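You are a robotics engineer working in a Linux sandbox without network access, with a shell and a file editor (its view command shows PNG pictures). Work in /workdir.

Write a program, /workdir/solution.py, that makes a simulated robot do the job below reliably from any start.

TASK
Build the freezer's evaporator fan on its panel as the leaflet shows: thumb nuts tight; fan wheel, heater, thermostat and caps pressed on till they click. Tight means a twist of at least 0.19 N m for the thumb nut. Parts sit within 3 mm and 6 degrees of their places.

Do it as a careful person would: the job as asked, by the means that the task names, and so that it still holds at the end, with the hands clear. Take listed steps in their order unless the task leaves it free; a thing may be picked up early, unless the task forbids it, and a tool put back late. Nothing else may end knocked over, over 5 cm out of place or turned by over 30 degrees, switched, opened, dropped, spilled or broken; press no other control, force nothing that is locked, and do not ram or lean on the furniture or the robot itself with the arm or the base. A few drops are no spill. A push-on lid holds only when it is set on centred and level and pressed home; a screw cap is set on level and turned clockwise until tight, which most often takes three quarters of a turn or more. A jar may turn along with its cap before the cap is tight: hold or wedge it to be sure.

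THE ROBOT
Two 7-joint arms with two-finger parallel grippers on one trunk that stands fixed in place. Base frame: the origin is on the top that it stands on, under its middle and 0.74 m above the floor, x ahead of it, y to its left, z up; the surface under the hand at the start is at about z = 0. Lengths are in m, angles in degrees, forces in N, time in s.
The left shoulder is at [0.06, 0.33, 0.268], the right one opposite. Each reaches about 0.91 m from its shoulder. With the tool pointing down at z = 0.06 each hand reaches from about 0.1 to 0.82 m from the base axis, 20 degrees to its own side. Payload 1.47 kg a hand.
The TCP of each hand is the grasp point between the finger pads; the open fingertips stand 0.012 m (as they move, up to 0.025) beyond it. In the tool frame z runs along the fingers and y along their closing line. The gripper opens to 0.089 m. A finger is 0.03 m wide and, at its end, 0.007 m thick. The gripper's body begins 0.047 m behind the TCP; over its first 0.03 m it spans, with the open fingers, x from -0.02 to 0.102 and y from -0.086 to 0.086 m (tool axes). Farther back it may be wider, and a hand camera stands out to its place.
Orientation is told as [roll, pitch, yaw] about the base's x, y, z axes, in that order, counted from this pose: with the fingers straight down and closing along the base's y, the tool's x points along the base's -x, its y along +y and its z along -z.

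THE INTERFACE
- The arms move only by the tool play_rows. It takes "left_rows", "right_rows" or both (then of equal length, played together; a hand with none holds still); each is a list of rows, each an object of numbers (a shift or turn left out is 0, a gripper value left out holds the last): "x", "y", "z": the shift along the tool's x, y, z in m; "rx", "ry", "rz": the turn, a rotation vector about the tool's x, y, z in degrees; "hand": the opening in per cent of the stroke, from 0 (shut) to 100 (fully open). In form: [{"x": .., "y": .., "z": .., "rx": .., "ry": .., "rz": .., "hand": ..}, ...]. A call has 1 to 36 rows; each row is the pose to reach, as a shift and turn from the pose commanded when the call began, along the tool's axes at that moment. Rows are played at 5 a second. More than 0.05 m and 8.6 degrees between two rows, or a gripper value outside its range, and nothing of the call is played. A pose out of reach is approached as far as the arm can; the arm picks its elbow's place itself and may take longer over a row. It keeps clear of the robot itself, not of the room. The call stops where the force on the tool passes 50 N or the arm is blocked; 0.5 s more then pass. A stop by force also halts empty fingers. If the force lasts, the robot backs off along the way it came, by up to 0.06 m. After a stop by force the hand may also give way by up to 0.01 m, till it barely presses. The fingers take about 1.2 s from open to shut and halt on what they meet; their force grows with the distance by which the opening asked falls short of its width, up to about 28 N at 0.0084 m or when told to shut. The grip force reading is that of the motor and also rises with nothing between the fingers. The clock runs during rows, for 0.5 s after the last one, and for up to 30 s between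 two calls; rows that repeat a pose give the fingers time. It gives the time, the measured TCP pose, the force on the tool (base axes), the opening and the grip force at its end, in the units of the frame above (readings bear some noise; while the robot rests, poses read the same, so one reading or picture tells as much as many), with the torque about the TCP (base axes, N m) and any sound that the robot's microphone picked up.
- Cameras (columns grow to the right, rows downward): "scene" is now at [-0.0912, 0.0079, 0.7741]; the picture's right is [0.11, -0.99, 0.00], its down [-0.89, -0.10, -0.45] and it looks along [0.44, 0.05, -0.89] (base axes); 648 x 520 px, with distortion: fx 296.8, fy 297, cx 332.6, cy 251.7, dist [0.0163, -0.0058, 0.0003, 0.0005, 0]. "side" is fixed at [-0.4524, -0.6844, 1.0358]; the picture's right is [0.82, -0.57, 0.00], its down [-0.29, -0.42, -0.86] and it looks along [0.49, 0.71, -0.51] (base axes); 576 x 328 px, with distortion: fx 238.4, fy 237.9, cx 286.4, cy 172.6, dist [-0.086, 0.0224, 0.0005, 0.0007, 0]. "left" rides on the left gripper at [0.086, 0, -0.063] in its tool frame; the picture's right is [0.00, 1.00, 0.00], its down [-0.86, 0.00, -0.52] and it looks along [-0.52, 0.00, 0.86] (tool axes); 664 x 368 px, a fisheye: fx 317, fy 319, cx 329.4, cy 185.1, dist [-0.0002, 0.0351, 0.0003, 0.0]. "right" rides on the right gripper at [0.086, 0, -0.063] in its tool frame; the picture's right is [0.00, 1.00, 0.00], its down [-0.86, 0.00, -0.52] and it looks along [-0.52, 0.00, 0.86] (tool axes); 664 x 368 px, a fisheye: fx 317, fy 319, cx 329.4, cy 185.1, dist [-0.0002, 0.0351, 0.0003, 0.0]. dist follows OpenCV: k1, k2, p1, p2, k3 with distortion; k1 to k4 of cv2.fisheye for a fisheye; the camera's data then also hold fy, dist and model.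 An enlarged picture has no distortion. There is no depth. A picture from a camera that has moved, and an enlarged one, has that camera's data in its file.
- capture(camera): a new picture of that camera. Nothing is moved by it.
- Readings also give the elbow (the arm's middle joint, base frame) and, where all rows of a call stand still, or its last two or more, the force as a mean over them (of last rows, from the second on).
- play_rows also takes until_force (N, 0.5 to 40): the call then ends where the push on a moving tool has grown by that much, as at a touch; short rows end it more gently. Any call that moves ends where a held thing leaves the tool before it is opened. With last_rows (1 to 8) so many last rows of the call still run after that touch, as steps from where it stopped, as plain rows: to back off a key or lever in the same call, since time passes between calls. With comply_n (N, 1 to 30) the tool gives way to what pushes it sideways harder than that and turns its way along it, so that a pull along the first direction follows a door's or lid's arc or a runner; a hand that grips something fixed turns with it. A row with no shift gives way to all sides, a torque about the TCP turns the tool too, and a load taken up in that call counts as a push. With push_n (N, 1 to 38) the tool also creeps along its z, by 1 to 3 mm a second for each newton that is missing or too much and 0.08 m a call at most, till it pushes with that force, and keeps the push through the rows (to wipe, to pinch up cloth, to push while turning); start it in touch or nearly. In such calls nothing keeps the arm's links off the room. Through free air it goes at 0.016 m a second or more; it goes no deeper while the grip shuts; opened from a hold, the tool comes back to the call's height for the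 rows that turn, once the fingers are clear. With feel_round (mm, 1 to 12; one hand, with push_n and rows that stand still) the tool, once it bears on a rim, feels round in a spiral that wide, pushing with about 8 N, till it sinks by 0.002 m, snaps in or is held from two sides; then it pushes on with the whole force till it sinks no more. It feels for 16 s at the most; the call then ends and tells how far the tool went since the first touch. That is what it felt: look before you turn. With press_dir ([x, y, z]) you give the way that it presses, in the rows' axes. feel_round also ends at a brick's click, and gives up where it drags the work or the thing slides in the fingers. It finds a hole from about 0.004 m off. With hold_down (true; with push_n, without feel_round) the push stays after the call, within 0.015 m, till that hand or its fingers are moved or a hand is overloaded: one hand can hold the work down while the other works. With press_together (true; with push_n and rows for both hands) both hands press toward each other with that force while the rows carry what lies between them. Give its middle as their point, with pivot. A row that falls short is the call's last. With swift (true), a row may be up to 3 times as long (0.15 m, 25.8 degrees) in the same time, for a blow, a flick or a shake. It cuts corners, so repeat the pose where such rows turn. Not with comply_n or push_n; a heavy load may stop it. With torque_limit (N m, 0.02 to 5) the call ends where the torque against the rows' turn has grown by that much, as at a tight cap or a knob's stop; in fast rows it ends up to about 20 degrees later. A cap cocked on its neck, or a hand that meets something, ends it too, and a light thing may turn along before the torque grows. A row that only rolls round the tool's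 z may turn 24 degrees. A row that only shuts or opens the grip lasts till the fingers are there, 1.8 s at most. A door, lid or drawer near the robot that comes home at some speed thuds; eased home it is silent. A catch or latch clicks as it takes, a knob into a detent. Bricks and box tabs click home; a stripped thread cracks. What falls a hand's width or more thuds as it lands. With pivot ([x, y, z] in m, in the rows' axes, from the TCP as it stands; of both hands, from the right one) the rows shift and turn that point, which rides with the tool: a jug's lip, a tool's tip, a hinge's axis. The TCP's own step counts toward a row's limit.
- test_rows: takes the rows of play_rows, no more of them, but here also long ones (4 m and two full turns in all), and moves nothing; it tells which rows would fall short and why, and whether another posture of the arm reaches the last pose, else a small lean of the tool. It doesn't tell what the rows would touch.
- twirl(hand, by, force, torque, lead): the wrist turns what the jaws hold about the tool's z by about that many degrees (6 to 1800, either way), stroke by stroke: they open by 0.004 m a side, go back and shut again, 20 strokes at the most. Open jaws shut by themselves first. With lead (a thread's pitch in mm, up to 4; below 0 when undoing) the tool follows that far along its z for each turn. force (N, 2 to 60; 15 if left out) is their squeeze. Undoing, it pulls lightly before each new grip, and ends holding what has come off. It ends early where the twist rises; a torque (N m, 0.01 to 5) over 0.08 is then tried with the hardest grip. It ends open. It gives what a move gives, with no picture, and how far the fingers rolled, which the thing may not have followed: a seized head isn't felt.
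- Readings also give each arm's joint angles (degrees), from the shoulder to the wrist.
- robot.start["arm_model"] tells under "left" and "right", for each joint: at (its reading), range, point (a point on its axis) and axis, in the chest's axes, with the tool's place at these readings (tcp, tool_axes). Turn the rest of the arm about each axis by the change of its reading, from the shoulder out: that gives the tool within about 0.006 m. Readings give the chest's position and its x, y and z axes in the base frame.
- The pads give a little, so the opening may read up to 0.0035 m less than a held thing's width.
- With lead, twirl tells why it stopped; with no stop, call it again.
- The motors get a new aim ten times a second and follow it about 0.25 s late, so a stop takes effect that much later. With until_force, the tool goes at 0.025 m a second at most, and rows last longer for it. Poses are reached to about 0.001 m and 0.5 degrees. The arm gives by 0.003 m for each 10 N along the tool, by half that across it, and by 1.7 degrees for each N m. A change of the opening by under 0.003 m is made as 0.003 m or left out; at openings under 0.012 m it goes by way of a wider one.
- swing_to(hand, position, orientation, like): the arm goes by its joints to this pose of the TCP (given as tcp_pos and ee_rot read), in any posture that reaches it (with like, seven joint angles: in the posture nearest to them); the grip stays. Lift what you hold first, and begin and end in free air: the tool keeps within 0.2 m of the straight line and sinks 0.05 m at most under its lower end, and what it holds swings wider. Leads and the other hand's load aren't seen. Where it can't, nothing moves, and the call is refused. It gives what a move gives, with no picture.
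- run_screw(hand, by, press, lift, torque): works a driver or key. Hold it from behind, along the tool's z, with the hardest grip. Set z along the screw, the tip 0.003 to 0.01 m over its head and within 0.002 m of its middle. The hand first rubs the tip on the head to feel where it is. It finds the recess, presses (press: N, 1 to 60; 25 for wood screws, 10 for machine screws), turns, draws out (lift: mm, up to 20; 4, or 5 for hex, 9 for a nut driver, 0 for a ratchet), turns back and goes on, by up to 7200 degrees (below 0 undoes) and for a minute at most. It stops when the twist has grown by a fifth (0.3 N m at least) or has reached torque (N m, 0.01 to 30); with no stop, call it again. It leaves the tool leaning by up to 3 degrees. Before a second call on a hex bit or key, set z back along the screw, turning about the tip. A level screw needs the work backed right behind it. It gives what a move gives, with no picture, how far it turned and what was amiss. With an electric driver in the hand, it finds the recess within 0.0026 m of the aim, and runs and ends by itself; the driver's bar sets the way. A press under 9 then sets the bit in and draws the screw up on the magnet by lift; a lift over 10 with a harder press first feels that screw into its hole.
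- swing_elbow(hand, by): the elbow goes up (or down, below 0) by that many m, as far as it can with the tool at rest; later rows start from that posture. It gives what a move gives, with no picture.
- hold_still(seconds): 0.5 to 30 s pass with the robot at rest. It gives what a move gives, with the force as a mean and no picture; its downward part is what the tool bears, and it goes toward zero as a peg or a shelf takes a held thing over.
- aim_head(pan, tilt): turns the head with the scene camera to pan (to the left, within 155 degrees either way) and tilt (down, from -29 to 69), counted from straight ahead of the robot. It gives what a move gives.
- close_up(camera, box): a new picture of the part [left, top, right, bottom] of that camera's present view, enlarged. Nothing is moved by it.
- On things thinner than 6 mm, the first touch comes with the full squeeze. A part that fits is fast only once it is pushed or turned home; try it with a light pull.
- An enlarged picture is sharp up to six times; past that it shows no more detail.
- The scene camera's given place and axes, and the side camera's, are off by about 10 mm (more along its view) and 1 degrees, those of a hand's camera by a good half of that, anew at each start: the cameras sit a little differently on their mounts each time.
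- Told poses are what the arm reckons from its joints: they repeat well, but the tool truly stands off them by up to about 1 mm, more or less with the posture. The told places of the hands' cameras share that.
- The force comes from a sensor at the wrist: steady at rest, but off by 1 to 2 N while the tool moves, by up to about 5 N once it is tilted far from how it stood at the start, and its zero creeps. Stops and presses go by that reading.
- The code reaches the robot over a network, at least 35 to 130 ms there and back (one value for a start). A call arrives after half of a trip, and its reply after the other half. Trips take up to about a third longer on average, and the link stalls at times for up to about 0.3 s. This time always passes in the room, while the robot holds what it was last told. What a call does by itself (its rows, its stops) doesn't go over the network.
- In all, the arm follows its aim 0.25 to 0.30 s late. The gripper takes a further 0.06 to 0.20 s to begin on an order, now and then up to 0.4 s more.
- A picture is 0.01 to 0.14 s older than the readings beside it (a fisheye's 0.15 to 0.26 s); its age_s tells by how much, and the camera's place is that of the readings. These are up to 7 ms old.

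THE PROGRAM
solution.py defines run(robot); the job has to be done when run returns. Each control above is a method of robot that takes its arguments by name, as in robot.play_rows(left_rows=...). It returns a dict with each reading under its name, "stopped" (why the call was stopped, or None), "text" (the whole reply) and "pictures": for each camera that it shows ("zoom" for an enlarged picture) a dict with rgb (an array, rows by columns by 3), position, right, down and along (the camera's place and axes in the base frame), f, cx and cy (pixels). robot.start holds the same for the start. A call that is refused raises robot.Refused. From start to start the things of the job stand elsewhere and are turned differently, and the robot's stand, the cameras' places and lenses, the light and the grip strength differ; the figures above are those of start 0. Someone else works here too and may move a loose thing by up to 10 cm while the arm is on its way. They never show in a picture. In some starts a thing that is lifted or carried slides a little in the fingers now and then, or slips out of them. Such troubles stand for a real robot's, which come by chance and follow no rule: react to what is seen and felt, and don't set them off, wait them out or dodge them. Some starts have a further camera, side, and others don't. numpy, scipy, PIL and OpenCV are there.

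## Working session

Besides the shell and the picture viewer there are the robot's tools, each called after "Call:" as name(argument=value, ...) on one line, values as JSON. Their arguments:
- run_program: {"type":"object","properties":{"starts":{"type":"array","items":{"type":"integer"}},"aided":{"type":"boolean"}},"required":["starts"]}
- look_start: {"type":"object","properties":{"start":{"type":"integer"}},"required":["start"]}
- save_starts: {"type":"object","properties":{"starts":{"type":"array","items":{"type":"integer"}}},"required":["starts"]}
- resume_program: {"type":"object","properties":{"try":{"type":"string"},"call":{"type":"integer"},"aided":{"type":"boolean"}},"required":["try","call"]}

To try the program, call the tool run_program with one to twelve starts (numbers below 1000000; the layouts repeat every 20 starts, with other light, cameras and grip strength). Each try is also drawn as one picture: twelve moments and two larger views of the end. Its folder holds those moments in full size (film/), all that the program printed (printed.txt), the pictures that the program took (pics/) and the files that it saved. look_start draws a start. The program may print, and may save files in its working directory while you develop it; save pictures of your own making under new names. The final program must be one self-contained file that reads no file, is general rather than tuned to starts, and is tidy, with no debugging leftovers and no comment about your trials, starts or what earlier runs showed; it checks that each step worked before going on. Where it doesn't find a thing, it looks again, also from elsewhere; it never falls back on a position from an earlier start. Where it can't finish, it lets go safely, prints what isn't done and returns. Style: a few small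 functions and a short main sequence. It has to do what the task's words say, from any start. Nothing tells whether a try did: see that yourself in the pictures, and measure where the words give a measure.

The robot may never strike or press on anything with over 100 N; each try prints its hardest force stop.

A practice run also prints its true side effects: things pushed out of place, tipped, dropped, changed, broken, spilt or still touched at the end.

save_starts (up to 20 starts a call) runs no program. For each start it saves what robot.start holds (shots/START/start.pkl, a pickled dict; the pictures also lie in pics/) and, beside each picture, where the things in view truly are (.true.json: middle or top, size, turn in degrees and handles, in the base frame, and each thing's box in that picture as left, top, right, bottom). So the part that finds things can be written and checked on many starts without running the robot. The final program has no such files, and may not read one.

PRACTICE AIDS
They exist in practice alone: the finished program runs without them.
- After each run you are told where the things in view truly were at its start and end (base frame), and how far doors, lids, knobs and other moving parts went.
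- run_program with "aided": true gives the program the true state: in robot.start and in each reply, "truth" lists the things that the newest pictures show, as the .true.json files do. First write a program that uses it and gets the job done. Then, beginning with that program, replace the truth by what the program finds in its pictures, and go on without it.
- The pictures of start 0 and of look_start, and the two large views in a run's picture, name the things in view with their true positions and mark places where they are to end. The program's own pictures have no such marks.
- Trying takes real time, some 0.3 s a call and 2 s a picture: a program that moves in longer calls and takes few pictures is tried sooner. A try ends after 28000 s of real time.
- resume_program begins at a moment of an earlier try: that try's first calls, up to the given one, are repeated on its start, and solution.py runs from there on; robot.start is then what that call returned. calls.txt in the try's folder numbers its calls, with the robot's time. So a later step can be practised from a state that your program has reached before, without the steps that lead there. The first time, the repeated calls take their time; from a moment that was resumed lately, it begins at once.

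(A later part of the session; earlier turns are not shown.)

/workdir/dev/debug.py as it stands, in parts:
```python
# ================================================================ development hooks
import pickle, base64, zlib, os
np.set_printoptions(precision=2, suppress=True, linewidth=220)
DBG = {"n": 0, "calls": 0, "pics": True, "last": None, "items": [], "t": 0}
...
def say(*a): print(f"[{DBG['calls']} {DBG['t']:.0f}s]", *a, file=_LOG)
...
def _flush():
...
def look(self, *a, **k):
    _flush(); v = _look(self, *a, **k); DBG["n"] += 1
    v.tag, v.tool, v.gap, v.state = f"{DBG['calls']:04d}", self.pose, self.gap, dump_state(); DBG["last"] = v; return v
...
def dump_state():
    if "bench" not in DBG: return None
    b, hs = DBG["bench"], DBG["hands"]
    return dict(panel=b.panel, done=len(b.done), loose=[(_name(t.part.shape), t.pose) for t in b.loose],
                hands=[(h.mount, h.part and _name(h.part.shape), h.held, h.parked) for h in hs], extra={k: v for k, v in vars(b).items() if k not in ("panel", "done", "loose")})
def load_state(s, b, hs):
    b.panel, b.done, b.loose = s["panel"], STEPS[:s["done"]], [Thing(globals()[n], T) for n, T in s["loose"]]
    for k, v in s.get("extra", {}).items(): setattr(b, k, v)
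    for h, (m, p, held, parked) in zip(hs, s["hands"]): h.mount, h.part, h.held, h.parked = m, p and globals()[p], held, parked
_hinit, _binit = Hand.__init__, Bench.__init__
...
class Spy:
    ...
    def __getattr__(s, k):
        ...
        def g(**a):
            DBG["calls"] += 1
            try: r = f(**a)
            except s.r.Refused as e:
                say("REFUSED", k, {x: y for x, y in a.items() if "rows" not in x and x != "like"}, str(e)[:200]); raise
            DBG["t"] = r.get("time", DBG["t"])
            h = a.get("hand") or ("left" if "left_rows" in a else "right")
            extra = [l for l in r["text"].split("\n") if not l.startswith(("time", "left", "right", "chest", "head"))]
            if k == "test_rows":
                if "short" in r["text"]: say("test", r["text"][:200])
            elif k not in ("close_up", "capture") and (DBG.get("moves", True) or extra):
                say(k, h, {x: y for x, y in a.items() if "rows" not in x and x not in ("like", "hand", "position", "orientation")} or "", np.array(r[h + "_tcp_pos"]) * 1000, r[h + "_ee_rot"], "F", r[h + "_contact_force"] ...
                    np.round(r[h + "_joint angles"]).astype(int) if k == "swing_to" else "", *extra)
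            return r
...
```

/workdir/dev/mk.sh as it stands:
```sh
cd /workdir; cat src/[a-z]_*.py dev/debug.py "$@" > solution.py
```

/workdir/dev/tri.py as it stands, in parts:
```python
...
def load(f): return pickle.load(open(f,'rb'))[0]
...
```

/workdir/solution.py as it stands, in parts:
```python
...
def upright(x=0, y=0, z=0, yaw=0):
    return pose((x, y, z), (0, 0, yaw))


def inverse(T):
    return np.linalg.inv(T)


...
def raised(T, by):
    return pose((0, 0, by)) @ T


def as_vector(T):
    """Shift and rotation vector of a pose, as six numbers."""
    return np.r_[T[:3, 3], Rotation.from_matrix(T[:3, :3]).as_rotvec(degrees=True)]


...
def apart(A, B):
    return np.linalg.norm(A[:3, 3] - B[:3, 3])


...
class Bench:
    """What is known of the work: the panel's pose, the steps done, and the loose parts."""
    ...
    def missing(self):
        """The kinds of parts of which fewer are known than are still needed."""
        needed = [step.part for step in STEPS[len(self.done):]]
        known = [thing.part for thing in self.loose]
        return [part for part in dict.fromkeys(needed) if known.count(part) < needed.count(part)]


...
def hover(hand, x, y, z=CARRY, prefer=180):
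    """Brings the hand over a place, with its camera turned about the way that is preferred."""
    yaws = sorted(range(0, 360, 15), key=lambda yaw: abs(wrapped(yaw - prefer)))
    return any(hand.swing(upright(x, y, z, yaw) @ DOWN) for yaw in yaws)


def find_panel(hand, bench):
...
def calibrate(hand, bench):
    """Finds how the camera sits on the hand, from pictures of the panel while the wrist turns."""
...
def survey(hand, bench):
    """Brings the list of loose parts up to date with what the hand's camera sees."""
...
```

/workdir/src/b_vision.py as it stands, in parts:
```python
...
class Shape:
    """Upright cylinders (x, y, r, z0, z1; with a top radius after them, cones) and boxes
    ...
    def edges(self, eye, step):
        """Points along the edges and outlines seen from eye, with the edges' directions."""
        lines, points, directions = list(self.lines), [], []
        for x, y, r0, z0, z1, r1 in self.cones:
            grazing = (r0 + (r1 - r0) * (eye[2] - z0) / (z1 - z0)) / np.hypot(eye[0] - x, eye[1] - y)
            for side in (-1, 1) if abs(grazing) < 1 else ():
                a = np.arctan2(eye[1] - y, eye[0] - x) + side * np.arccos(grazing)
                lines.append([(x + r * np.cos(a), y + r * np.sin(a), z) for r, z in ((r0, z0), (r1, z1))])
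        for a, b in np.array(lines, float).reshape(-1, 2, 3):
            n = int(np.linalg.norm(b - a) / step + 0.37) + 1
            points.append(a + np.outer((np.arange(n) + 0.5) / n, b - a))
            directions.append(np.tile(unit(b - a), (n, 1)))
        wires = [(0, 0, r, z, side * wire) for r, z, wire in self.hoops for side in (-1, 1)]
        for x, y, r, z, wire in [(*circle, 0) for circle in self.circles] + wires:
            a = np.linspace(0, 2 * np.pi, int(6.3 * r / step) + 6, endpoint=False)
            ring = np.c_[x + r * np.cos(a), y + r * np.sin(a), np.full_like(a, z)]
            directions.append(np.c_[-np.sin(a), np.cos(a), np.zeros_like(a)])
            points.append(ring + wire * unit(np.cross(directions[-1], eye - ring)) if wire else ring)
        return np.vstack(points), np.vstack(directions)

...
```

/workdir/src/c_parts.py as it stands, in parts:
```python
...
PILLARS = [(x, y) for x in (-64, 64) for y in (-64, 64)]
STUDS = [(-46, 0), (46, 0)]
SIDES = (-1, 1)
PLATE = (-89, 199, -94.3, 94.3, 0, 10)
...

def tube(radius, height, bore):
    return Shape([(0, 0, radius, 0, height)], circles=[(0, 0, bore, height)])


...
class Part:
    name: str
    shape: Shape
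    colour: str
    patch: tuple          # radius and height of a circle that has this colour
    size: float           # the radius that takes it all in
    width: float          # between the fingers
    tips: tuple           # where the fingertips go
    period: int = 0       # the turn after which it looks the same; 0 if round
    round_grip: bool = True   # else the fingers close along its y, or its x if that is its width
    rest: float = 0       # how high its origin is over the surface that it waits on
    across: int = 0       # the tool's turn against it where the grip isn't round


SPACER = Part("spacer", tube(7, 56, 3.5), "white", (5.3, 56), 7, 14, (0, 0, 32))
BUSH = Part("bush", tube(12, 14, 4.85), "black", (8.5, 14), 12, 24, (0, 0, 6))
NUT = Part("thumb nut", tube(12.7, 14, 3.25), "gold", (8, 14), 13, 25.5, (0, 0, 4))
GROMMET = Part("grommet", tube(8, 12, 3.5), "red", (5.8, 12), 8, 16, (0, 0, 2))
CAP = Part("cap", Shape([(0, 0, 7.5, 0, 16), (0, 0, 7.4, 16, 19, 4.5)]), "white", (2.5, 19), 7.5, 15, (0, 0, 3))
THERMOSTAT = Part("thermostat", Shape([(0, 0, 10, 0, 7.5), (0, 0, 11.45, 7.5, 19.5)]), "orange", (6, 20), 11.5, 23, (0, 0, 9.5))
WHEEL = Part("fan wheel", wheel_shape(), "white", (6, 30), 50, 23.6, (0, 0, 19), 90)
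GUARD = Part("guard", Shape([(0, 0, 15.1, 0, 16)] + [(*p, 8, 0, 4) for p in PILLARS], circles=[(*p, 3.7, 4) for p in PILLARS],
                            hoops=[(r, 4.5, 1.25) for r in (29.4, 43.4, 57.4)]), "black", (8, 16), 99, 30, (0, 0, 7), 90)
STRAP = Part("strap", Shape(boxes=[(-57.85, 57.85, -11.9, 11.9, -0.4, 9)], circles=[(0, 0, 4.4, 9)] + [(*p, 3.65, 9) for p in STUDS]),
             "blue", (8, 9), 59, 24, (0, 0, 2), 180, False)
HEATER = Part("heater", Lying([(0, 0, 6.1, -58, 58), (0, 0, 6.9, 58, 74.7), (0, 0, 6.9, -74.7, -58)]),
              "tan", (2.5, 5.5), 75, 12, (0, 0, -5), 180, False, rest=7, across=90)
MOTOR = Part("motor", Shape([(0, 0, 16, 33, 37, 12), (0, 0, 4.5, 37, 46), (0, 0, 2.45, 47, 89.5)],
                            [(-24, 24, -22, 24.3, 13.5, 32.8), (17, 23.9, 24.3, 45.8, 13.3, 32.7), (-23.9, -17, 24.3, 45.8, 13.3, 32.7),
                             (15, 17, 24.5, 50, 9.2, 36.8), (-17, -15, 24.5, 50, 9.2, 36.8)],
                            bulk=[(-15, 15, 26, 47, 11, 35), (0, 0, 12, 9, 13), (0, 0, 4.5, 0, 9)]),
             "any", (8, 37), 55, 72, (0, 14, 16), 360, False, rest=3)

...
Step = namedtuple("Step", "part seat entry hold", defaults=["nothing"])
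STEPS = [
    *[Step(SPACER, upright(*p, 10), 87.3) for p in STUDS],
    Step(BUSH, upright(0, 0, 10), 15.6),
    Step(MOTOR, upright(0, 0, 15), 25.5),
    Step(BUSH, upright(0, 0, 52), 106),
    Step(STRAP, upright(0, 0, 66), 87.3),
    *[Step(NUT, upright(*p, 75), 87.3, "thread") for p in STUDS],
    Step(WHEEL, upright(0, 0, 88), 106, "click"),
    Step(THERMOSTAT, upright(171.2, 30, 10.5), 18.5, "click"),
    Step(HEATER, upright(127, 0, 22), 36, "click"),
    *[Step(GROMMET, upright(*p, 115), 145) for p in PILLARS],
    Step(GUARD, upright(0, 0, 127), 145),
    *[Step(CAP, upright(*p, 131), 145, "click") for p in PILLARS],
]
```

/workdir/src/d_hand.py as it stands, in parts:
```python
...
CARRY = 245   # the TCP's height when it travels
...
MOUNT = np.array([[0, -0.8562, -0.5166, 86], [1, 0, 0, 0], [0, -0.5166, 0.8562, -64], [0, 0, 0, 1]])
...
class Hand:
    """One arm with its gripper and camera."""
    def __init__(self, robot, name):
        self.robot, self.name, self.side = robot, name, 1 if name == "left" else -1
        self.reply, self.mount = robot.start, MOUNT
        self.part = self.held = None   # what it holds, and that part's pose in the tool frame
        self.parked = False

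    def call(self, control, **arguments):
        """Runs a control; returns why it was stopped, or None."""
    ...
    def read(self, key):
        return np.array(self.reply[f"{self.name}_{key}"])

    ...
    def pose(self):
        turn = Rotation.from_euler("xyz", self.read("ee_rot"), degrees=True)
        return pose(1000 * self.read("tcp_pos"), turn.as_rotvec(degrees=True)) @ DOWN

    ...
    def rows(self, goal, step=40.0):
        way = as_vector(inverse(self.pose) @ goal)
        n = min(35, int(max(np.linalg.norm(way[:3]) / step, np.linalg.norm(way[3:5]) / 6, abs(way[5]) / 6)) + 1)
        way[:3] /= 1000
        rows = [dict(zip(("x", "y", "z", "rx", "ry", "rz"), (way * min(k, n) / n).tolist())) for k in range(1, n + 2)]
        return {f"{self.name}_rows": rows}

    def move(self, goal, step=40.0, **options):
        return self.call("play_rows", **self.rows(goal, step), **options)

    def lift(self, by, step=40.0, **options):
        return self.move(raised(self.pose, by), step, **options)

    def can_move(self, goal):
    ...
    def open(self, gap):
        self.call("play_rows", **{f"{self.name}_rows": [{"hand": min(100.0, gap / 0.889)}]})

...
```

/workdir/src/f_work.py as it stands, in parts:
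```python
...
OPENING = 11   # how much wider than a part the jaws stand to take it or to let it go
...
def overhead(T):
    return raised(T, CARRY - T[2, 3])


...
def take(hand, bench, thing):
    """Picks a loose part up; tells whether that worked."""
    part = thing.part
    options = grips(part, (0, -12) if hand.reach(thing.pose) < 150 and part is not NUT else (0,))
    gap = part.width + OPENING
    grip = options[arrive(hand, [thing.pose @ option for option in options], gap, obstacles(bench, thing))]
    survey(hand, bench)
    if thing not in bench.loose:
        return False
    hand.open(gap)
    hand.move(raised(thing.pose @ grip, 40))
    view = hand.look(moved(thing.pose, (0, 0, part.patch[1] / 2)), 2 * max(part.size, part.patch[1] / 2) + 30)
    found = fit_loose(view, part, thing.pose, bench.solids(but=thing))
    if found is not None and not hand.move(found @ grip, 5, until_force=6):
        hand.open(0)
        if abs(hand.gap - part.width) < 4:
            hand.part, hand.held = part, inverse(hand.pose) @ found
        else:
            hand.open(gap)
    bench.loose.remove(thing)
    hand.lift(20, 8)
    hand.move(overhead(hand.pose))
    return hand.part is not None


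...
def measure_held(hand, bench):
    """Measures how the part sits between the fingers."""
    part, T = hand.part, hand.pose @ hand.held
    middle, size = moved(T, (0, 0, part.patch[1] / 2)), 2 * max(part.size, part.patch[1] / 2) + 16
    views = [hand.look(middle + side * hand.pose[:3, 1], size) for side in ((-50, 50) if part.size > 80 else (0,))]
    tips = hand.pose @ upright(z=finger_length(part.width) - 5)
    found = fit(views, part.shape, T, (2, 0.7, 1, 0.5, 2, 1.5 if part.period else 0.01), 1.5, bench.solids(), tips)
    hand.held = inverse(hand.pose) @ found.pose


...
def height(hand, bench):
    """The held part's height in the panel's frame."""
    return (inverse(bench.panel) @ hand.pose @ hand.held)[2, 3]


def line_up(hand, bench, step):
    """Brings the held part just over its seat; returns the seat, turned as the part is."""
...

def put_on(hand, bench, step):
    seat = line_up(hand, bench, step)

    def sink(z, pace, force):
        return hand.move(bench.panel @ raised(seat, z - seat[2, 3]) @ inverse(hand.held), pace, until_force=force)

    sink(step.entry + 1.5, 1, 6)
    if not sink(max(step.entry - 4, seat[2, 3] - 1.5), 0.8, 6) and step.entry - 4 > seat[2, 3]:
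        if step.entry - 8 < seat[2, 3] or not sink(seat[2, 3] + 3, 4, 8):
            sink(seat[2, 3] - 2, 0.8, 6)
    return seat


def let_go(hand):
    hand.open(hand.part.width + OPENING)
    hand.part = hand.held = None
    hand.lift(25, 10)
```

```bash
cd /workdir; cat runs/009_start3/log.txt | cut -c1-200 | grep 'fit' | sed -n '/^\[37 /,$p' | head -40; cat dev/fitpanel.py | head -45
```

```text
[37 97s]    fit SPACER 0.94/166 [288.65 131.35 187.01   0.27  -0.2  -12.1 ] d [ 0.39 -1.06 -0.45  0.16 -0.19  0.  ] sd [0.18 0.03 0.16]
[38 97s]    fit PANEL_DETAILS 0.76/741 [290.21  86.3   -0.12   0.23   0.11 -87.13] d [ 0.08  0.28  0.45  0.09 -0.02  0.04] sd [0.08 0.05 0.22]
[40 99s]    fit SPACER 0.94/167 [288.1  132.7  115.92   0.25  -0.17 -12.1 ] d [ 0.04  0.05  0.11 -0.02  0.02 -0.  ] sd [0.17 0.02 0.15]
[41 99s]    fit PANEL_DETAILS 0.77/786 [290.43  86.55   0.13   0.18   0.1  -87.09] d [ 0.22  0.25  0.25 -0.04  0.03  0.04] sd [0.06 0.04 0.12]
[43 102s]    fit SPACER 0.96/167 [287.69 132.08  92.04   0.17   0.25 -12.1 ] d [ 0.01  0.    0.01 -0.01  0.    0.  ] sd [0.17 0.02 0.15]
[44 102s]    fit PANEL_DETAILS 0.80/735 [290.25  86.26  -0.06   0.19   0.13 -87.09] d [-0.18 -0.29 -0.19  0.03  0.01  0.  ] sd [0.06 0.03 0.11]
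[55 121s]    fit NUT 0.81/52 [255.34 423.59   3.71   0.01  -0.    -0.  ] d [-0.33  0.13 -0.02  0.    0.    0.  ] sd [0.96 0.36 1.37]
[55 121s]    fit BUSH 0.96/54 [312.07 434.72   3.52   0.01  -0.    -0.  ] d [-0.56 -0.06 -0.18  0.    0.    0.  ] sd [0.69 0.27 1.38]
[55 121s]    fit BUSH 0.96/53 [320.1  377.06   2.9    0.    -0.    -0.  ] d [-0.74 -0.2  -0.37 -0.    0.    0.  ] sd [0.66 0.48 1.38]
[55 121s]    fit CAP 0.88/57 [270.72 340.16   4.4    0.    -0.    -0.  ] d [-0.41 -0.    0.21  0.   -0.    0.  ] sd [0.9  0.65 1.37]
[55 121s]    fit SPACER 0.72/64 [370.91 445.05   3.66   0.02   0.01   0.  ] d [-0.6   0.13 -0.22  0.01  0.   -0.  ] sd [0.53 0.25 1.43]
[58 124s]    fit SPACER 0.88/233 [371.2  443.99   3.98   0.06   0.05   0.  ] d [ 0.29 -1.06  0.32  0.04  0.03  0.  ] sd [0.13 0.05 0.2 ]
[65 134s]    fit SPACER 0.95/166 [292.08  38.89 187.27   0.39  -0.27   2.5 ] d [-0.2  -0.63 -0.41  0.31 -0.21  0.  ] sd [0.17 0.03 0.15]
[66 134s]    fit PANEL_DETAILS 0.74/824 [291.02  85.75   0.62   0.29   0.07 -87.64] d [-0.07 -0.03  0.3  -0.03  0.04  0.  ] sd [0.06 0.05 0.2 ]
[68 137s]    fit SPACER 0.96/167 [292.38  40.71 116.07   0.38  -0.24   3.  ] d [-0.    0.02  0.   -0.02  0.02 -0.  ] sd [0.16 0.02 0.14]
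[69 137s]    fit PANEL_DETAILS 0.79/843 [290.62  86.26   0.11   0.19   0.07 -87.12] d [-0.4   0.51 -0.51 -0.07  0.06  0.52] sd [0.05 0.04 0.13]
[71 139s]    fit SPACER 0.94/166 [293.1   39.55  91.89  -0.09  -0.14   2.4 ] d [ 0.   -0.02  0.02 -0.03  0.03 -0.  ] sd [0.17 0.02 0.15]
[72 139s]    fit PANEL_DETAILS 0.80/840 [290.74  86.04   0.14   0.15   0.04 -87.2 ] d [ 0.13 -0.22  0.03 -0.04  0.01 -0.08] sd [0.04 0.03 0.1 ]
[83 158s]    fit MOTOR 0.82/279 [352.01 295.21   6.51  -0.03   0.08 -81.75] d [-0.87 -0.77  0.01  0.01  0.03  0.03] sd [0.11 0.38 0.64]
[83 158s]    fit NUT 0.83/52 [199.56 415.18   3.58   0.01  -0.    -0.  ] d [-1.08 -0.38  0.01  0.   -0.    0.  ] sd [0.94 0.35 1.37]
[83 158s]    fit NUT 0.79/53 [254.97 423.06   3.84   0.01  -0.    -0.  ] d [-0.37 -0.54  0.12  0.    0.    0.  ] sd [0.69 0.3  1.39]
[83 158s]    fit BUSH 0.84/55 [311.91 434.29   3.49   0.01  -0.    -0.  ] d [-0.16 -0.44 -0.03  0.   -0.   -0.  ] sd [0.44 0.25 1.4 ]
[83 158s]    fit BUSH 0.93/56 [320.01 376.57   2.76   0.    -0.     0.  ] d [-0.09 -0.49 -0.14  0.   -0.   -0.  ] sd [0.39 0.42 1.38]
[83 158s]    fit CAP 0.80/60 [234.65 376.75   4.56   0.     0.     0.  ] d [-0.72 -0.39  0.3   0.    0.   -0.  ] sd [0.8  0.45 1.4 ]
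[83 158s]    fit CAP 0.88/57 [276.75 295.11   4.45  -0.    -0.    -0.  ] d [-0.89 -0.64  0.31  0.   -0.    0.  ] sd [0.6  0.8  1.39]
[83 158s]    fit CAP 0.87/61 [270.35 339.63   4.61   0.01  -0.    -0.  ] d [-0.37 -0.53  0.21  0.   -0.   -0.  ] sd [0.63 0.6  1.4 ]
[86 161s]    fit BUSH 1.00/348 [311.72 432.78   3.28   0.06   0.03  -0.  ] d [-0.19 -1.5  -0.22  0.05  0.03  0.  ] sd [0.06 0.02 0.08]
[93 172s]    fit BUSH 0.46/341 [ 290.63   86.82  213.27    0.43    0.03 -102.1 ] d [ 0.11  1.3  -0.9   0.15 -0.31 -0.  ] sd [0.14 0.03 0.14]
[94 172s]    fit PANEL_DETAILS 0.77/656 [290.61  86.67   0.09   0.24   0.05 -87.15] d [-0.16  0.04  0.16  0.03  0.09  0.  ] sd [0.05 0.06 0.21]
[96 175s]    fit BUSH 0.49/325 [ 289.76   89.94   41.41    0.96    1.53 -102.1 ] d [-0.33  2.58 -2.16  1.41  0.37 -0.  ] sd [0.16 0.03 0.16]
[97 175s]    fit PANEL_DETAILS 0.79/351 [289.52  86.51   0.53   0.17   0.06 -87.14] d [-1.09 -0.16  0.44 -0.04  0.05  0.01] sd [0.07 0.05 0.12]
[99 177s]    fit BUSH 0.28/105 [ 290.39   85.73   20.56    0.36    0.33 -102.1 ] d [-0.08 -0.62 -0.65  0.33  0.12 -0.  ] sd [0.37 0.07 0.37]
[100 177s]    fit PANEL_DETAILS 0.82/223 [289.74  86.07   0.92   0.11   0.05 -87.12] d [ 0.22 -0.44  0.39 -0.05  0.03  0.02] sd [0.12 0.05 0.17]
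[110 190s]    fit STRAP 0.95/133 [221.18 302.26   3.41  -0.    -0.    98.28] d [ 0.4  -0.22  0.3  -0.    0.    0.03] sd [0.47 0.27 0.91]
[110 190s]    fit MOTOR 0.73/288 [353.23 296.33   6.13  -0.04   0.08 -81.83] d [ 1.22  1.12 -0.38 -0.    0.   -0.08] sd [0.12 0.25 0.76]
[110 190s]    fit BUSH 0.85/54 [321.36 377.94   2.5    0.    -0.     0.  ] d [ 1.34  1.37 -0.26  0.   -0.    0.  ] sd [0.38 0.81 1.39]
[110 190s]    fit CAP 0.81/64 [284.41 250.61   4.41   0.     0.    -0.  ] d [ 0.65 -0.14  0.29 -0.    0.    0.  ] sd [0.49 0.24 1.42]
[110 190s]    fit CAP 0.83/63 [278.1  294.93   4.6   -0.    -0.    -0.  ] d [ 1.35 -0.18  0.15 -0.   -0.    0.  ] sd [0.53 0.43 1.42]
[110 190s]    fit CAP 0.84/61 [271.65 339.34   4.62   0.01  -0.    -0.  ] d [ 1.3  -0.29  0.01 -0.    0.    0.  ] sd [0.55 0.64 1.4 ]
[113 194s]    fit MOTOR 0.68/669 [352.54 295.62   5.95  -0.04   0.   -82.11] d [-0.68 -0.71 -0.18 -0.05 -0.05 -0.28] sd [0.04 0.08 0.09]
exec(open('/workdir/dev/lib.py').read())
from scipy.optimize import least_squares
th=dict(L=144.3,L0=144.3,W=94.3,H=10,cx=-55,px=64,pr=7.4,pr1=6,psh=116,pin=3,pin1=142,tipr=1.7,tip=145,sx=46,sr=3,s1=86.5,s2=88,sr2=1.85,ri=12.7,ro=15.5,rz=15,
 kx=116.4,ky=30,ki=10.3,ko=14.5,kz=19,rx=25.2,ry0=30,ry1=46,rz1=24.3,hx=71.7,hw=7,hy0=76,hy1=79,hz=27.7,H2=9.9,cw=10.5,cy0=60,cy1=69,cz=17,gx=30.5,gy0=31,gy1=45,gz=38,ct=30)
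def model(t):
    g=type('g',(),t); pil=[(g.cx+a*g.px,b*g.px) for a in(-1,1) for b in(-1,1)]; st=[(g.cx+a*g.sx,0) for a in(-1,1)]
    lines=[]
    for a in(-1,1):
        x=g.cx+a*g.gx; lines+=[((x,g.gy0,g.H),(x,g.gy0,g.gz)),((x,g.gy1,g.H),(x,g.gy1,g.gz)),((x,g.gy0,g.gz),(x,g.gy1,g.gz)),((x,g.gy0,g.H),(x,g.gy1,g.H))]
        for b in(-1,1):
            x=g.hx+a*g.cw; y0,y1=b*g.cy0,b*g.cy1; lines+=[((x,y0,g.cz),(x,y0,g.ct)),((x,y1,g.cz),(x,y1,g.ct)),((x,y0,g.ct),(x,y1,g.ct))]
    return Shape(cylinders=[(*p,g.pr,g.H,g.psh,g.pr1) for p in pil]+[(*p,g.pin,g.psh,g.pin1) for p in pil]+[(*p,g.sr,g.H,g.s1) for p in st]+[(g.cx,0,g.ro,g.H,g.rz),(g.kx,g.ky,g.ko,g.H,g.kz)],
      boxes=[(-g.L0,g.L,-g.W,g.W,0,g.H2),(g.cx-g.rx,g.cx+g.rx,g.ry0,g.ry1,g.H,g.rz1),(g.hx-g.hw,g.hx+g.hw,g.hy0,g.hy1,g.H,g.hz),(g.hx-g.hw,g.hx+g.hw,-g.hy1,-g.hy0,g.H,g.hz),
       (g.hx-g.cw,g.hx+g.cw,g.cy0,g.cy1,g.H,g.cz),(g.hx-g.cw,g.hx+g.cw,-g.cy1,-g.cy0,g.H,g.cz)],lines=lines,
      circles=[(g.cx,0,g.ri,g.rz),(g.kx,g.ky,g.ki,g.kz)]+[(*p,g.tipr,g.tip) for p in pil]+[(*p,g.sr2,g.s2) for p in st],
      bulk=[(g.cx+25.5,g.cx+30.5,31,45,10,33),(g.cx-30.5,g.cx-25.5,31,45,10,33)])
def fing(s,h):
    g=s[h+'_finger_gap']*500; return [(Shape(bulk=[(-17,17,g-1,g+10,-60,27 if g<30 else 14),(-17,17,-g-10,1-g,-60,27 if g<30 else 14),(-17,17,g,g+30,-60,-5),(-17,17,-g-30,-g,-60,-5)]),toolpose(s,h))]
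def calib(tolds,Ts):
    def res(v):
        X=pose(v[:3],v[3:6]); P=upright(v[6],v[7],0,v[8])
        return np.concatenate([as_vector(inverse(P@pose((-30,0,60)))@C@X@inverse(C)@T@pose((-30,0,60)))/[.4,.4,.4,.1,.1,.1] for C,T in zip(tolds,Ts)])
    r=least_squares(res,np.r_[np.zeros(6),Ts[0][:2,3],yaw_of(Ts[0])],loss='soft_l1'); print('X',r.x); print(res(r.x).reshape(-1,6)*[.4,.4,.4,.1,.1,.1]); return pose(r.x[:3],r.x[3:6]),upright(*r.x[6:8],0,r.x[8])
if __name__=='__main__':
    files=[f'runs/005_start3/c{i}.pkl' for i in range(11)]+[f'runs/004_start3/{n}.pkl' for n in 'p0_z0 p1_z0 p2_z0 p3_z0'.split()]
    D=[pickle.load(open(f,'rb')) for f in files]
    _,Ts=pickle.load(open('dev/th.pkl','rb')); Ts=Ts[:12]+[Ts[14]]+Ts[17:]
    X,P=calib([told(p) for p,s in D],Ts)
    files+=[f'runs/006_start3/{n}.pkl' for n in 'clip1 clip2 clip3 clipb0 clipb1 clipb2 ring0 ring1 ring2 ring3 m0'.split()]
    D=[pickle.load(open(f,'rb')) for f in files]
    V=[View(p,told(p)@X,fing(s,'right')) for p,s in D]
    free=[k for k in th if k not in('cx','px','tip','H2')]
    th,Ts=refine(model,th,free,V,[P]*len(V),[.7,.7,.7,.1,.1,.1],reaches=(2,2,1.5,1.5,1,1,.7,.5,.4,.3,.3),stepmm=1)
    X,P=calib([told(p) for p,s in D[:15]],[told(p)@inverse(v.camera)@T for (p,s),v,T in zip(D[:15],V,Ts)])
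    pickle.dump((th,X,P),open('dev/th2.pkl','wb'))
    mont('viz/a.png',[draw(V[i],[(model(th),Ts[i])],1,step=.7) for i in (15,17,18,22,23,25)],3)
    for k in range(11):
        p,s=pickle.load(open(f'runs/006_start3/m{k}.pkl','rb')); v=View(p,told(p)@X,fing(s,'right'))
        f=fit([v],model(th),P,[2,2,2,.3,.3,.3],1.5); tip=moved(inverse(s['aim']@np.array([[0, -0.8562, -0.5166, 86], [1, 0, 0, 0], [0, -0.5166, 0.8562, -64], [0, 0, 0, 1]])),s['aim'][:3,3])
        true=P@inverse(f.pose)@told(p)
        print(k,'vision-aim',moved(true,tip)-s['aim'][:3,3],'cam-aim',moved(told(p),tip)-s['aim'][:3,3],'tcp-aim',toolpose(s,'right')[:3,3]-s['aim'][:3,3],as_vector(inverse(P)@f.pose)[3:],round(f.share,2))
```

```bash
cd /workdir; python3 - <<'EOF'
import re
def sub(f, a, b):
    s=open(f).read(); assert a in s, (f,a); open(f,'w').write(s.replace(a,b))
sub('src/b_vision.py','''            grazing = (r0 + (r1 - r0) * (eye[2] - z0) / (z1 - z0)) / np.hypot(eye[0] - x, eye[1] - y)
''','''            grazing = (r0 + (r1 - r0) * (eye[2] - z0) / (z1 - z0)) / max(np.hypot(eye[0] - x, eye[1] - y), 0.01)
''')
f='src/c_parts.py'
s=open(f).read()
a=s.index('PLATE = '); b=s.index('def tube')
s=s[:a]+'''PLATE = (-89, 199, -94.3, 94.3, 1, 11)


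def panel_shape(with_outline):
    def strip(x, y0, y1, z0, z1):
        return [((x, y0, z0), (x, y0, z1)), ((x, y0, z1), (x, y1, z1)), ((x, y1, z1), (x, y1, z0))]

    guides = [line for s in SIDES for line in strip(31 * s, 31.2, 44.9, 11.5, 39.5)]
    clips = [line for a in SIDES for b in SIDES for line in strip(127 + 10.4 * a, 61.2 * b, 71.2 * b, 13, 32)]
    return Shape(
        cylinders=[(*p, 7.4, 11.5, 116.2, 5.95) for p in PILLARS] + [(*p, 3, 116.2, 143.3) for p in PILLARS]
        + [(*p, 3, 11.5, 87) for p in STUDS] + [(0, 0, 16, 11.5, 16.6), (171.2, 30, 14.5, 11.5, 19.5)],
        boxes=[(-25.3, 25.3, 30.1, 45.9, 11.5, 25.1), (119.2, 134.8, 76.5, 80, 11.5, 28.2),
               (119.2, 134.8, -80, -76.5, 11.5, 28.2)] + [PLATE] * with_outline,
        circles=[(0, 0, 12.6, 16.6), (171.2, 30, 10.3, 19.5)] + [(*p, 1.65, 146) for p in PILLARS]
        + [(*p, 1.85, 88.3) for p in STUDS],
        lines=guides + clips,
        bulk=[PLATE, (25.5, 30.5, 31.5, 44.5, 11, 36), (-30.5, -25.5, 31.5, 44.5, 11, 36),
              (118, 136, 61.5, 71, 11, 25), (118, 136, -71, -61.5, 11, 25)])


'''+s[b:]
a=s.index('STEPS = [')
s=s[:a]+'''STEPS = [
    *[Step(SPACER, upright(*p, 12.3), 88.3) for p in STUDS],
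    Step(BUSH, upright(0, 0, 12.3), 16.6),
    Step(MOTOR, upright(0, 0, 17), 26.3),
    Step(BUSH, upright(0, 0, 54), 108),
    Step(STRAP, upright(0, 0, 68.3), 108),
    *[Step(NUT, upright(*p, 77.3), 88.3, "thread") for p in STUDS],
    Step(WHEEL, upright(0, 0, 92), 108, "click"),
    Step(THERMOSTAT, upright(171.2, 30, 12.3), 19.5, "click"),
    Step(HEATER, upright(127, 0, 23), 37, "click"),
    *[Step(GROMMET, upright(*p, 116.2), 146) for p in PILLARS],
    Step(GUARD, upright(0, 0, 128.2), 146),
    *[Step(CAP, upright(*p, 132.2), 146, "click") for p in PILLARS],
]
'''
s=s.replace('''    across: int = 0       # the tool's turn against it where the grip isn't round
''','''    across: int = 0       # the tool's turn against it where the grip isn't round
    squeeze: float = 0    # the opening that is asked to hold it; rubber is held lightly
''')
s=s.replace('12, 24, (0, 0, 6))','12, 24, (0, 0, 6), squeeze=22.5)').replace('8, 16, (0, 0, 2))','8, 16, (0, 0, 2), squeeze=14.5)')
s=s.replace('"any", (8, 37), 55, 72, (0, 14, 16), 360, False, rest=3)','"any", (8, 37), 55, 9, (0, 0, 38.5), 360, False, rest=3)')
open(f,'w').write(s)

f='src/d_hand.py'
sub(f,'''        self.parked = False

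    def call''','''        self.aim, self.parked = self.pose, False   # the pose that was last commanded

    def call''')
sub(f,'way = as_vector(inverse(self.pose) @ goal)','way = as_vector(inverse(self.aim) @ goal)')
sub(f,'''        return self.call("play_rows", **self.rows(goal, step), **options)

    def lift(self, by, step=40.0, **options):
        return self.move(raised(self.pose, by), step, **options)
''','''        stopped = self.call("play_rows", **self.rows(goal, step), **options)
        self.aim = self.pose if stopped else goal
        return stopped

    def lift(self, by, step=40.0, **options):
        return self.move(raised(self.aim, by), step, **options)

    def work(self, control, **arguments):
        """Runs a control that moves the tool by itself; returns the whole reply."""
        self.call(control, **arguments)
        self.aim = self.pose
        return self.reply["text"]
''')
sub(f,'''        self.parked = False
        return apart''','''        self.aim, self.parked = goal if apart(self.pose, goal) < 2 else self.pose, False
        return apart''')

f='src/f_work.py'
s=open(f).read()
s=s.replace('''        hand.open(0)
''','''        hand.open(part.squeeze)
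''').replace('hand.move(overhead(hand.pose))','hand.move(overhead(hand.aim))')
s=s.replace('''    hand.held = inverse(hand.pose) @ found.pose
''','''    if found.share > 0.55:
        hand.held = inverse(hand.pose) @ found.pose
''')
a=s.index('def put_on')
s=s[:a]+'''def put_on(hand, bench, step):
    seat = line_up(hand, bench, step)

    def sink(z, pace, force):
        return hand.move(bench.panel @ raised(seat, z - seat[2, 3]) @ inverse(hand.held), pace, until_force=force)

    sink(step.entry + 1.5, 1, 6)
    if not sink(max(step.entry - 4, seat[2, 3] - 1.5), 0.8, 6) and step.entry - 4 > seat[2, 3]:
        if step.entry - 8 < seat[2, 3] or not sink(seat[2, 3] + 3, 2.5, 6):
            sink(seat[2, 3] - 3, 0.8, 6)
    return seat


def let_go(hand):
    hand.open(hand.part.width + OPENING)
    hand.part = hand.held = None
    hand.lift(25, 10)
'''
open(f,'w').write(s)

f='dev/debug.py'
sub(f,'h.held, h.parked) for h in hs]','h.held, h.parked, h.aim) for h in hs], calls=DBG["calls"]')
sub(f,'''(m, p, held, parked) in zip(hs, s["hands"]): h.mount, h.part, h.held, h.parked = m, p and globals()[p], held, parked''','''(m, p, held, parked, aim) in zip(hs, s["hands"]): h.mount, h.part, h.held, h.parked, h.aim = m, p and globals()[p], held, parked, aim
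    DBG["calls"] = s["calls"]
def keep(name): pickle.dump(dump_state(), open(f"s_{name}.pkl", "wb"))
STATE = None''')
sub(f,'''if not l.startswith(("time", "left", "right", "chest", "head"))]''','''if not re.match(r"(time|left_|right_|chest|head|left joints|right joints)", l)]''')
sub(f,'import pickle, base64','import re, pickle, base64')
open('dev/res.py','w').write('''import sys,pickle,base64,zlib,subprocess
f,*exp=sys.argv[1:]
s=pickle.load(open(f,'rb')); s=s.get('state',s)
subprocess.run(['sh','dev/mk.sh',*exp])
open('solution.py','a').write('\\nSTATE = pickle.loads(zlib.decompress(base64.b64decode(%r)))\\n'%base64.b64encode(zlib.compress(pickle.dumps(s))))
print('call',s['calls'],'done',s['done'])
''')
EOF
cat > dev/e5.py <<'EOF'
def run(robot):
    robot = Spy(robot)
    left, right = Hand(robot, "left"), Hand(robot, "right"); bench = Bench()
    def park(h):
        if not h.parked: hover(h, 240, 520 * h.side, 300, 180); h.parked = True
    try:
        if STATE: load_state(STATE, bench, [left, right])
        else:
            DBG["fits"] = False
            park(left)
            find_panel(right, bench); calibrate(right, bench); say("mount", as_vector(right.mount @ inverse(MOUNT)), as_vector(bench.panel))
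            hover(right, 330, -230, CARRY, 270); survey(right, bench); say([p.name for p in bench.missing()])
            park(right)
            calibrate(left, bench); say("mount", as_vector(left.mount @ inverse(MOUNT)), as_vector(bench.panel))
            hover(left, 330, 330, CARRY, 90); survey(left, bench); say([p.name for p in bench.missing()])
            DBG["fits"] = True
        for step in STEPS[len(bench.done):LAST]:
            say("=====", step.part.name); keep(len(bench.done))
            thing = next(t for t in bench.loose if t.part is step.part)
            hand, other = (left, right) if thing.pose[1, 3] > 150 else (right, left)
            park(other)
            if not take(hand, bench, thing): break
            keep(f"{len(bench.done)}t")
            put_on(hand, bench, step)
            def tell(): say("height", height(hand, bench), step.seat[2, 3], as_vector(inverse(bench.panel @ step.seat) @ hand.pose @ hand.held))
            tell(); keep(f"{len(bench.done)}p")
            if step.hold == "thread":
                for _ in range(4):
                    text = hand.work("twirl", hand=hand.name, by=1800, force=15, torque=0.3, lead=1); tell()
                    if height(hand, bench) < step.seat[2, 3] + 1 or "twist" in text: break
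            elif step.hold == "click":
                hand.move(raised(hand.aim, -14), 0.7, until_force=36); tell()
            if height(hand, bench) > step.seat[2, 3] + 3.5: hand.look(); break
            let_go(hand); bench.done.append(step); hand.look(); hand.move(overhead(hand.aim))
        keep(len(bench.done))
    finally: _flush()
LAST = 8
EOF
sh dev/mk.sh dev/e5.py; python3 -c "import solution"
```

```text
(no output)
```

Call:
run_program(starts=[3])

```text
start 3: the program ran to its end; ended at 219 s after 132 calls; force stops 0; side effects: fan motor is still touched; picture: runs/010_start3/film.png
truly, at the start (base frame, m): fan panel middle [0.294, 0.031, 0.073], turned -87.0 degrees; motor bush middle [0.312, 0.434, 0.011], turned -81.0 degrees; motor bush middle [0.321, 0.377, 0.011], turned -81.0 degrees; fan motor middle [0.367, 0.298, 0.053], turned -81.0 degrees; long spacer middle [0.371, 0.445, 0.032], turned -81.0 degrees; long spacer middle [0.379, 0.39, 0.032], turned -81.0 degrees; motor strap middle [0.221, 0.301, 0.009], turned -81.0 degrees; fan guard middle [0.376, -0.24, 0.012], turned -90.0 degrees; red grommet middle [0.251, -0.379, 0.01], turned -62.0 degrees; red grommet middle [0.238, -0.332, 0.01], turned -115.0 degrees; red grommet middle [0.221, -0.298, 0.01], turned -90.0 degrees; red grommet middle [0.184, -0.296, 0.01], turned 157.0 degrees; thumb nut middle [0.255, 0.422, 0.011], turned -81.0 degrees; thumb nut middle [0.2, 0.414, 0.011], turned -81.0 degrees; evaporator fan wheel middle [0.22, -0.214, 0.019], turned -90.0 degrees; push cap middle [0.271, 0.339, 0.014], turned -81.0 degrees
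truly, at the end (base frame, m): fan panel middle [0.294, 0.031, 0.073], turned -87.0 degrees; motor bush middle [0.291, 0.086, 0.022], turned 175.0 degrees; motor bush middle [0.319, 0.377, 0.011], turned -81.0 degrees; fan motor middle [0.305, 0.087, 0.067], turned -86.0 degrees; long spacer middle [0.288, 0.133, 0.04], turned -154.0 degrees; long spacer middle [0.294, 0.041, 0.04], turned -79.0 degrees; motor strap middle [0.219, 0.301, 0.009], turned -82.0 degrees; fan guard middle [0.376, -0.24, 0.012], turned -90.0 degrees; red grommet middle [0.251, -0.379, 0.01], turned -62.0 degrees; red grommet middle [0.238, -0.332, 0.01], turned -115.0 degrees; red grommet middle [0.221, -0.298, 0.01], turned -90.0 degrees; red grommet middle [0.184, -0.296, 0.01], turned 157.0 degrees; thumb nut middle [0.254, 0.423, 0.011], turned -81.0 degrees; thumb nut middle [0.198, 0.414, 0.011], turned -82.0 degrees; evaporator fan wheel middle [0.22, -0.214, 0.019], turned -90.0 degrees; push cap middle [0.269, 0.339, 0.014], turned -82.0 degrees
```

```bash
cd /workdir; cat runs/010_start3/log.txt | sed -n '/===== bush/,$p' | cut -c1-260 | grep -v 'fit \(NUT\|CAP\|STRAP\)'; grep -h 'height\|mount' runs/010_start3/log.txt; grep -h stopped runs/010_start3/log.txt | head -1
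```

```text
[80 156s] ===== bush
[81 159s] swing_to left  [311.6 435.4 244.7] [0.2, 0.0, -165.0] F [0.6, -0.2, -0.2] gap 24.8 [-22 -41  -1 149   0  72  -7]
[83 159s]    fit MOTOR 0.82/279 [351.51 295.1    6.55  -0.04   0.07 -81.87] d [-0.56 -0.22  0.15  0.01  0.03 -0.19] sd [0.11 0.38 0.64]
[83 159s]    fit BUSH 0.84/55 [311.55 434.35   3.5    0.01  -0.    -0.  ] d [-0.34 -0.45 -0.01  0.   -0.    0.  ] sd [0.45 0.25 1.4 ]
[83 159s]    fit BUSH 0.95/56 [319.63 376.61   3.01   0.    -0.     0.  ] d [-0.42 -0.54 -0.13  0.   -0.   -0.  ] sd [0.39 0.42 1.37]
[84 161s] play_rows left  [312.1 435.3 244.9] [0.1, 0.0, -165.0] F [0.1, -0.5, 0.1] gap 34.8 
[85 163s] play_rows left  [311.3 434.3  74.8] [0.0, 0.0, -165.1] F [0.0, -0.5, 0.3] gap 34.8 
[86 163s]    fit BUSH 1.00/351 [311.61 432.93   4.14   0.03   0.04  -0.  ] d [ 0.06 -1.42  0.64  0.02  0.04  0.  ] sd [0.06 0.02 0.08]
[87 166s] play_rows left {'until_force': 6} [311.2 433.   34.6] [0.0, 0.1, -165.1] F [0.2, -0.4, -0.1] gap 34.8 
[88 168s] play_rows left  [311.2 432.9  34.5] [0.0, 0.1, -165.1] F [0.3, -0.6, 0.1] gap 25.2  stopped in row 1 (left hand): the held thing left the tool; the commanded pose is now the measured one
[89 170s] play_rows left  [311.  433.2  54.5] [0.0, 0.1, -165.1] F [0.1, -0.4, -0.1] gap 23.2 
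[90 171s] play_rows left  [310.7 433.  244.9] [-0.1, 0.1, -164.9] F [0.0, -0.7, -0.2] gap 23.2 
[91 174s] swing_to left  [290.3  85.9 244.8] [-0.2, -0.2, 92.8] F [-0.1, -0.5, -0.2] gap 23.2 [ 47 -27   0 140   0  67 -40]
[93 174s]    fit BUSH 0.88/340 [ 290.01   86.52  213.92    0.35    0.37 -102.1 ] d [-0.33  0.86 -0.52  0.1   0.19  0.  ] sd [0.06 0.01 0.06]
[94 174s]    fit PANEL_DETAILS 0.75/653 [290.65  86.66   0.06   0.25   0.1  -87.24] d [-0.12  0.02  0.24  0.01  0.08  0.01] sd [0.05 0.07 0.21]
[95 177s] play_rows left  [291.   86.   75.6] [-0.1, -0.1, 92.8] F [-0.2, -0.9, -0.1] gap 23.2 
[96 177s]    fit BUSH 0.92/314 [ 290.6    86.75   44.63    0.4     0.37 -102.1 ] d [-0.06  0.19 -0.09  0.13 -0.13 -0.  ] sd [0.07 0.01 0.07]
[97 177s]    fit PANEL_DETAILS 0.79/335 [289.92  86.5    0.52   0.2    0.11 -87.21] d [-0.73 -0.16  0.46 -0.03  0.04  0.03] sd [0.07 0.05 0.12]
[98 180s] play_rows left  [290.   86.1  53.1] [-0.1, -0.1, 92.8] F [0.3, -0.6, -0.4] gap 23.2 
[99 180s]    fit BUSH 0.75/61 [ 289.59   87.25   21.69    0.32    0.44 -102.1 ] d [-0.02  0.39 -0.44  0.01  0.09  0.  ] sd [0.31 0.04 0.28]
[100 180s]    fit PANEL_DETAILS 0.78/216 [289.66  86.19   0.74   0.22   0.16 -87.19] d [-0.27 -0.3   0.22  0.04  0.01  0.02] sd [0.12 0.05 0.17]
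[101 182s] play_rows left {'until_force': 6} [290.3  84.7  50.8] [-0.1, -0.1, 92.8] F [0.4, -0.5, -0.2] gap 23.2 
[102 184s] play_rows left {'until_force': 6} [290.4  85.4  45.1] [-0.1, -0.1, 92.8] F [0.4, 1.1, 1.3] gap 23.2 
[103 186s] play_rows left {'until_force': 6} [290.4  84.9  42.2] [-0.1, 0.0, 92.8] F [-0.4, -0.2, 2.6] gap 23.2 
[103 186s] height 10.048685013124903 12.3 [  0.18   0.33  -2.25  -0.07   0.13 -14.91]
[104 187s] play_rows left  [289.8  85.3  41. ] [0.0, -0.1, 92.8] F [-2.4, -0.4, 0.0] gap 34.8 
[105 189s] play_rows left  [289.6  84.9  66.4] [-0.1, -0.1, 92.8] F [0.1, -0.4, -0.5] gap 35.2 
[107 191s] play_rows left  [289.6  85.7 244.7] [-0.2, -0.1, 92.9] F [-0.3, -0.5, -0.2] gap 35.2 
[107 191s] ===== motor
[108 193s] swing_to left  [351.5 295.4 245.1] [0.1, 0.0, 98.2] F [-0.2, -0.7, -0.3] gap 35.2 [  8 -36  -1 146   0  70 -75]
[110 193s]    fit MOTOR 0.73/283 [352.9  295.97   6.85  -0.05   0.07 -82.1 ] d [ 1.39  0.87  0.3  -0.    0.01 -0.23] sd [0.12 0.26 0.76]
[110 193s]    fit BUSH 0.81/54 [321.09 377.77   2.73   0.    -0.    -0.  ] d [ 1.47  1.16 -0.29  0.   -0.    0.  ] sd [0.34 0.82 1.39]
[111 195s] play_rows left  [351.5 294.9 245. ] [0.1, -0.2, 98.2] F [-0.1, -0.4, -0.4] gap 20.0 
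[112 197s] play_rows left  [352.4 295.9 110. ] [0.2, -0.1, 98.1] F [0.0, -0.4, -0.1] gap 20.0 
[113 197s]    fit MOTOR 0.71/651 [352.31 295.53   7.03  -0.07   0.06 -82.13] d [-0.59 -0.44  0.18 -0.02  0.01 -0.03] sd [0.04 0.08 0.11]
[114 200s] play_rows left {'until_force': 6} [352.1 295.8  70.1] [0.1, -0.1, 98.1] F [0.2, -0.3, 0.0] gap 20.0 
[115 201s] play_rows left  [352.3 295.8  70.2] [0.1, -0.1, 98.1] F [0.6, -0.5, 0.2] gap 8.8 
[116 203s] play_rows left  [352.1 295.8  90.4] [0.2, -0.1, 98.1] F [0.1, -0.6, -4.1] gap 8.8 
[117 204s] play_rows left  [351.9 295.9 244.6] [0.1, -0.2, 97.7] F [-0.3, -0.3, -4.2] gap 8.8 
[118 206s] swing_to left  [289.1  85.8 244.8] [0.1, -0.3, 93.1] F [0.0, 0.1, -4.1] gap 8.8 [ 45 -27   1 140   1  68 -41]
[120 206s]    fit MOTOR 0.69/440 [288.3   86.04 181.63  -0.14   0.77 -87.3 ] d [-0.77  0.29 -0.01  0.19  0.49 -0.17] sd [0.08 0.03 0.11]
[121 206s]    fit PANEL_DETAILS 0.79/500 [290.52  86.11  -0.39   0.17  -0.02 -87.18] d [-0.08 -0.02 -0.01 -0.02  0.05  0.01] sd [0.05 0.07 0.24]
[122 209s] play_rows left  [290.   86.3 116.9] [-0.4, 0.0, 93.0] F [-0.1, -0.6, -4.0] gap 8.8 
[123 209s]    fit MOTOR 0.72/440 [289.72  86.13  53.76   0.07   0.34 -87.15] d [-0.04 -0.11  0.04  0.14  0.1   0.25] sd [0.09 0.03 0.11]
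[124 209s]    fit PANEL_DETAILS 0.84/367 [289.99  86.42   0.65   0.12   0.09 -87.22] d [-0.53  0.32  1.04  0.03  0.11 -0.04] sd [0.04 0.08 0.21]
[125 211s] play_rows left  [290.1  87.4  94.8] [-0.4, 0.0, 93.0] F [-0.1, -0.6, -3.7] gap 8.8 
[126 211s]    fit MOTOR 0.73/430 [289.85  87.27  31.65   0.04   0.29 -87.3 ] d [ 0.03  0.04 -0.01 -0.05 -0.02 -0.15] sd [0.08 0.03 0.11]
[127 211s]    fit PANEL_DETAILS 0.85/302 [289.95  86.63   0.52   0.15   0.13 -87.23] d [-0.04  0.21 -0.13  0.04  0.01 -0.01] sd [0.06 0.07 0.16]
[128 214s] play_rows left {'until_force': 6} [290.   86.9  92.3] [-0.4, 0.0, 93.0] F [0.1, 0.7, -1.3] gap 8.8 
[129 216s] play_rows left {'until_force': 6} [290.2  87.1  86.4] [-0.4, 0.0, 93.0] F [0.2, -0.3, -3.6] gap 8.8 
[130 217s] play_rows left {'until_force': 6} [290.3  86.8  85.5] [-0.4, 0.2, 93.1] F [0.1, -0.9, 0.0] gap 8.8 
[131 219s] play_rows left {'until_force': 6} [289.9  87.   85. ] [-0.5, 0.2, 93.1] F [0.6, -0.6, -1.8] gap 8.8  stopped in row 4 (left hand): the force on the tool changed by as much as was asked; the commanded pose now lies on the row's line, as far along as 
[131 219s] height 21.33036560813786 17.0 [-0.1  -0.17  4.33 -0.06 -0.16  0.02]
[11 31s] mount [ 2.62 -2.23  2.99  0.2   0.16  0.03] [291.39  86.34   0.     0.     0.   -86.14]
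[22 64s] mount [-2.28  1.18  0.91 -0.66 -0.31  0.01] [290.77  87.01   0.     0.     0.   -87.05]
[48 112s] height 12.612153140296229 12.3 [ 0.34 -0.22  0.31 -0.15  0.11 15.07]
[76 152s] height 12.911322839743953 12.3 [ 0.32 -0.34  0.61 -0.21  0.2  90.16]
[103 186s] height 10.048685013124903 12.3 [  0.18   0.33  -2.25  -0.07   0.13 -14.91]
[131 219s] height 21.33036560813786 17.0 [-0.1  -0.17  4.33 -0.06 -0.16  0.02]
[48 112s] play_rows left {'until_force': 6} [287.9 132.   69.9] [-0.2, -0.2, 167.7] F [0.2, -0.1, 0.6] gap 14.0  stopped in row 8 (left hand): the force on the tool changed by as much as was asked; the commanded pose now lies on the row's line, as far along as the tool got
```

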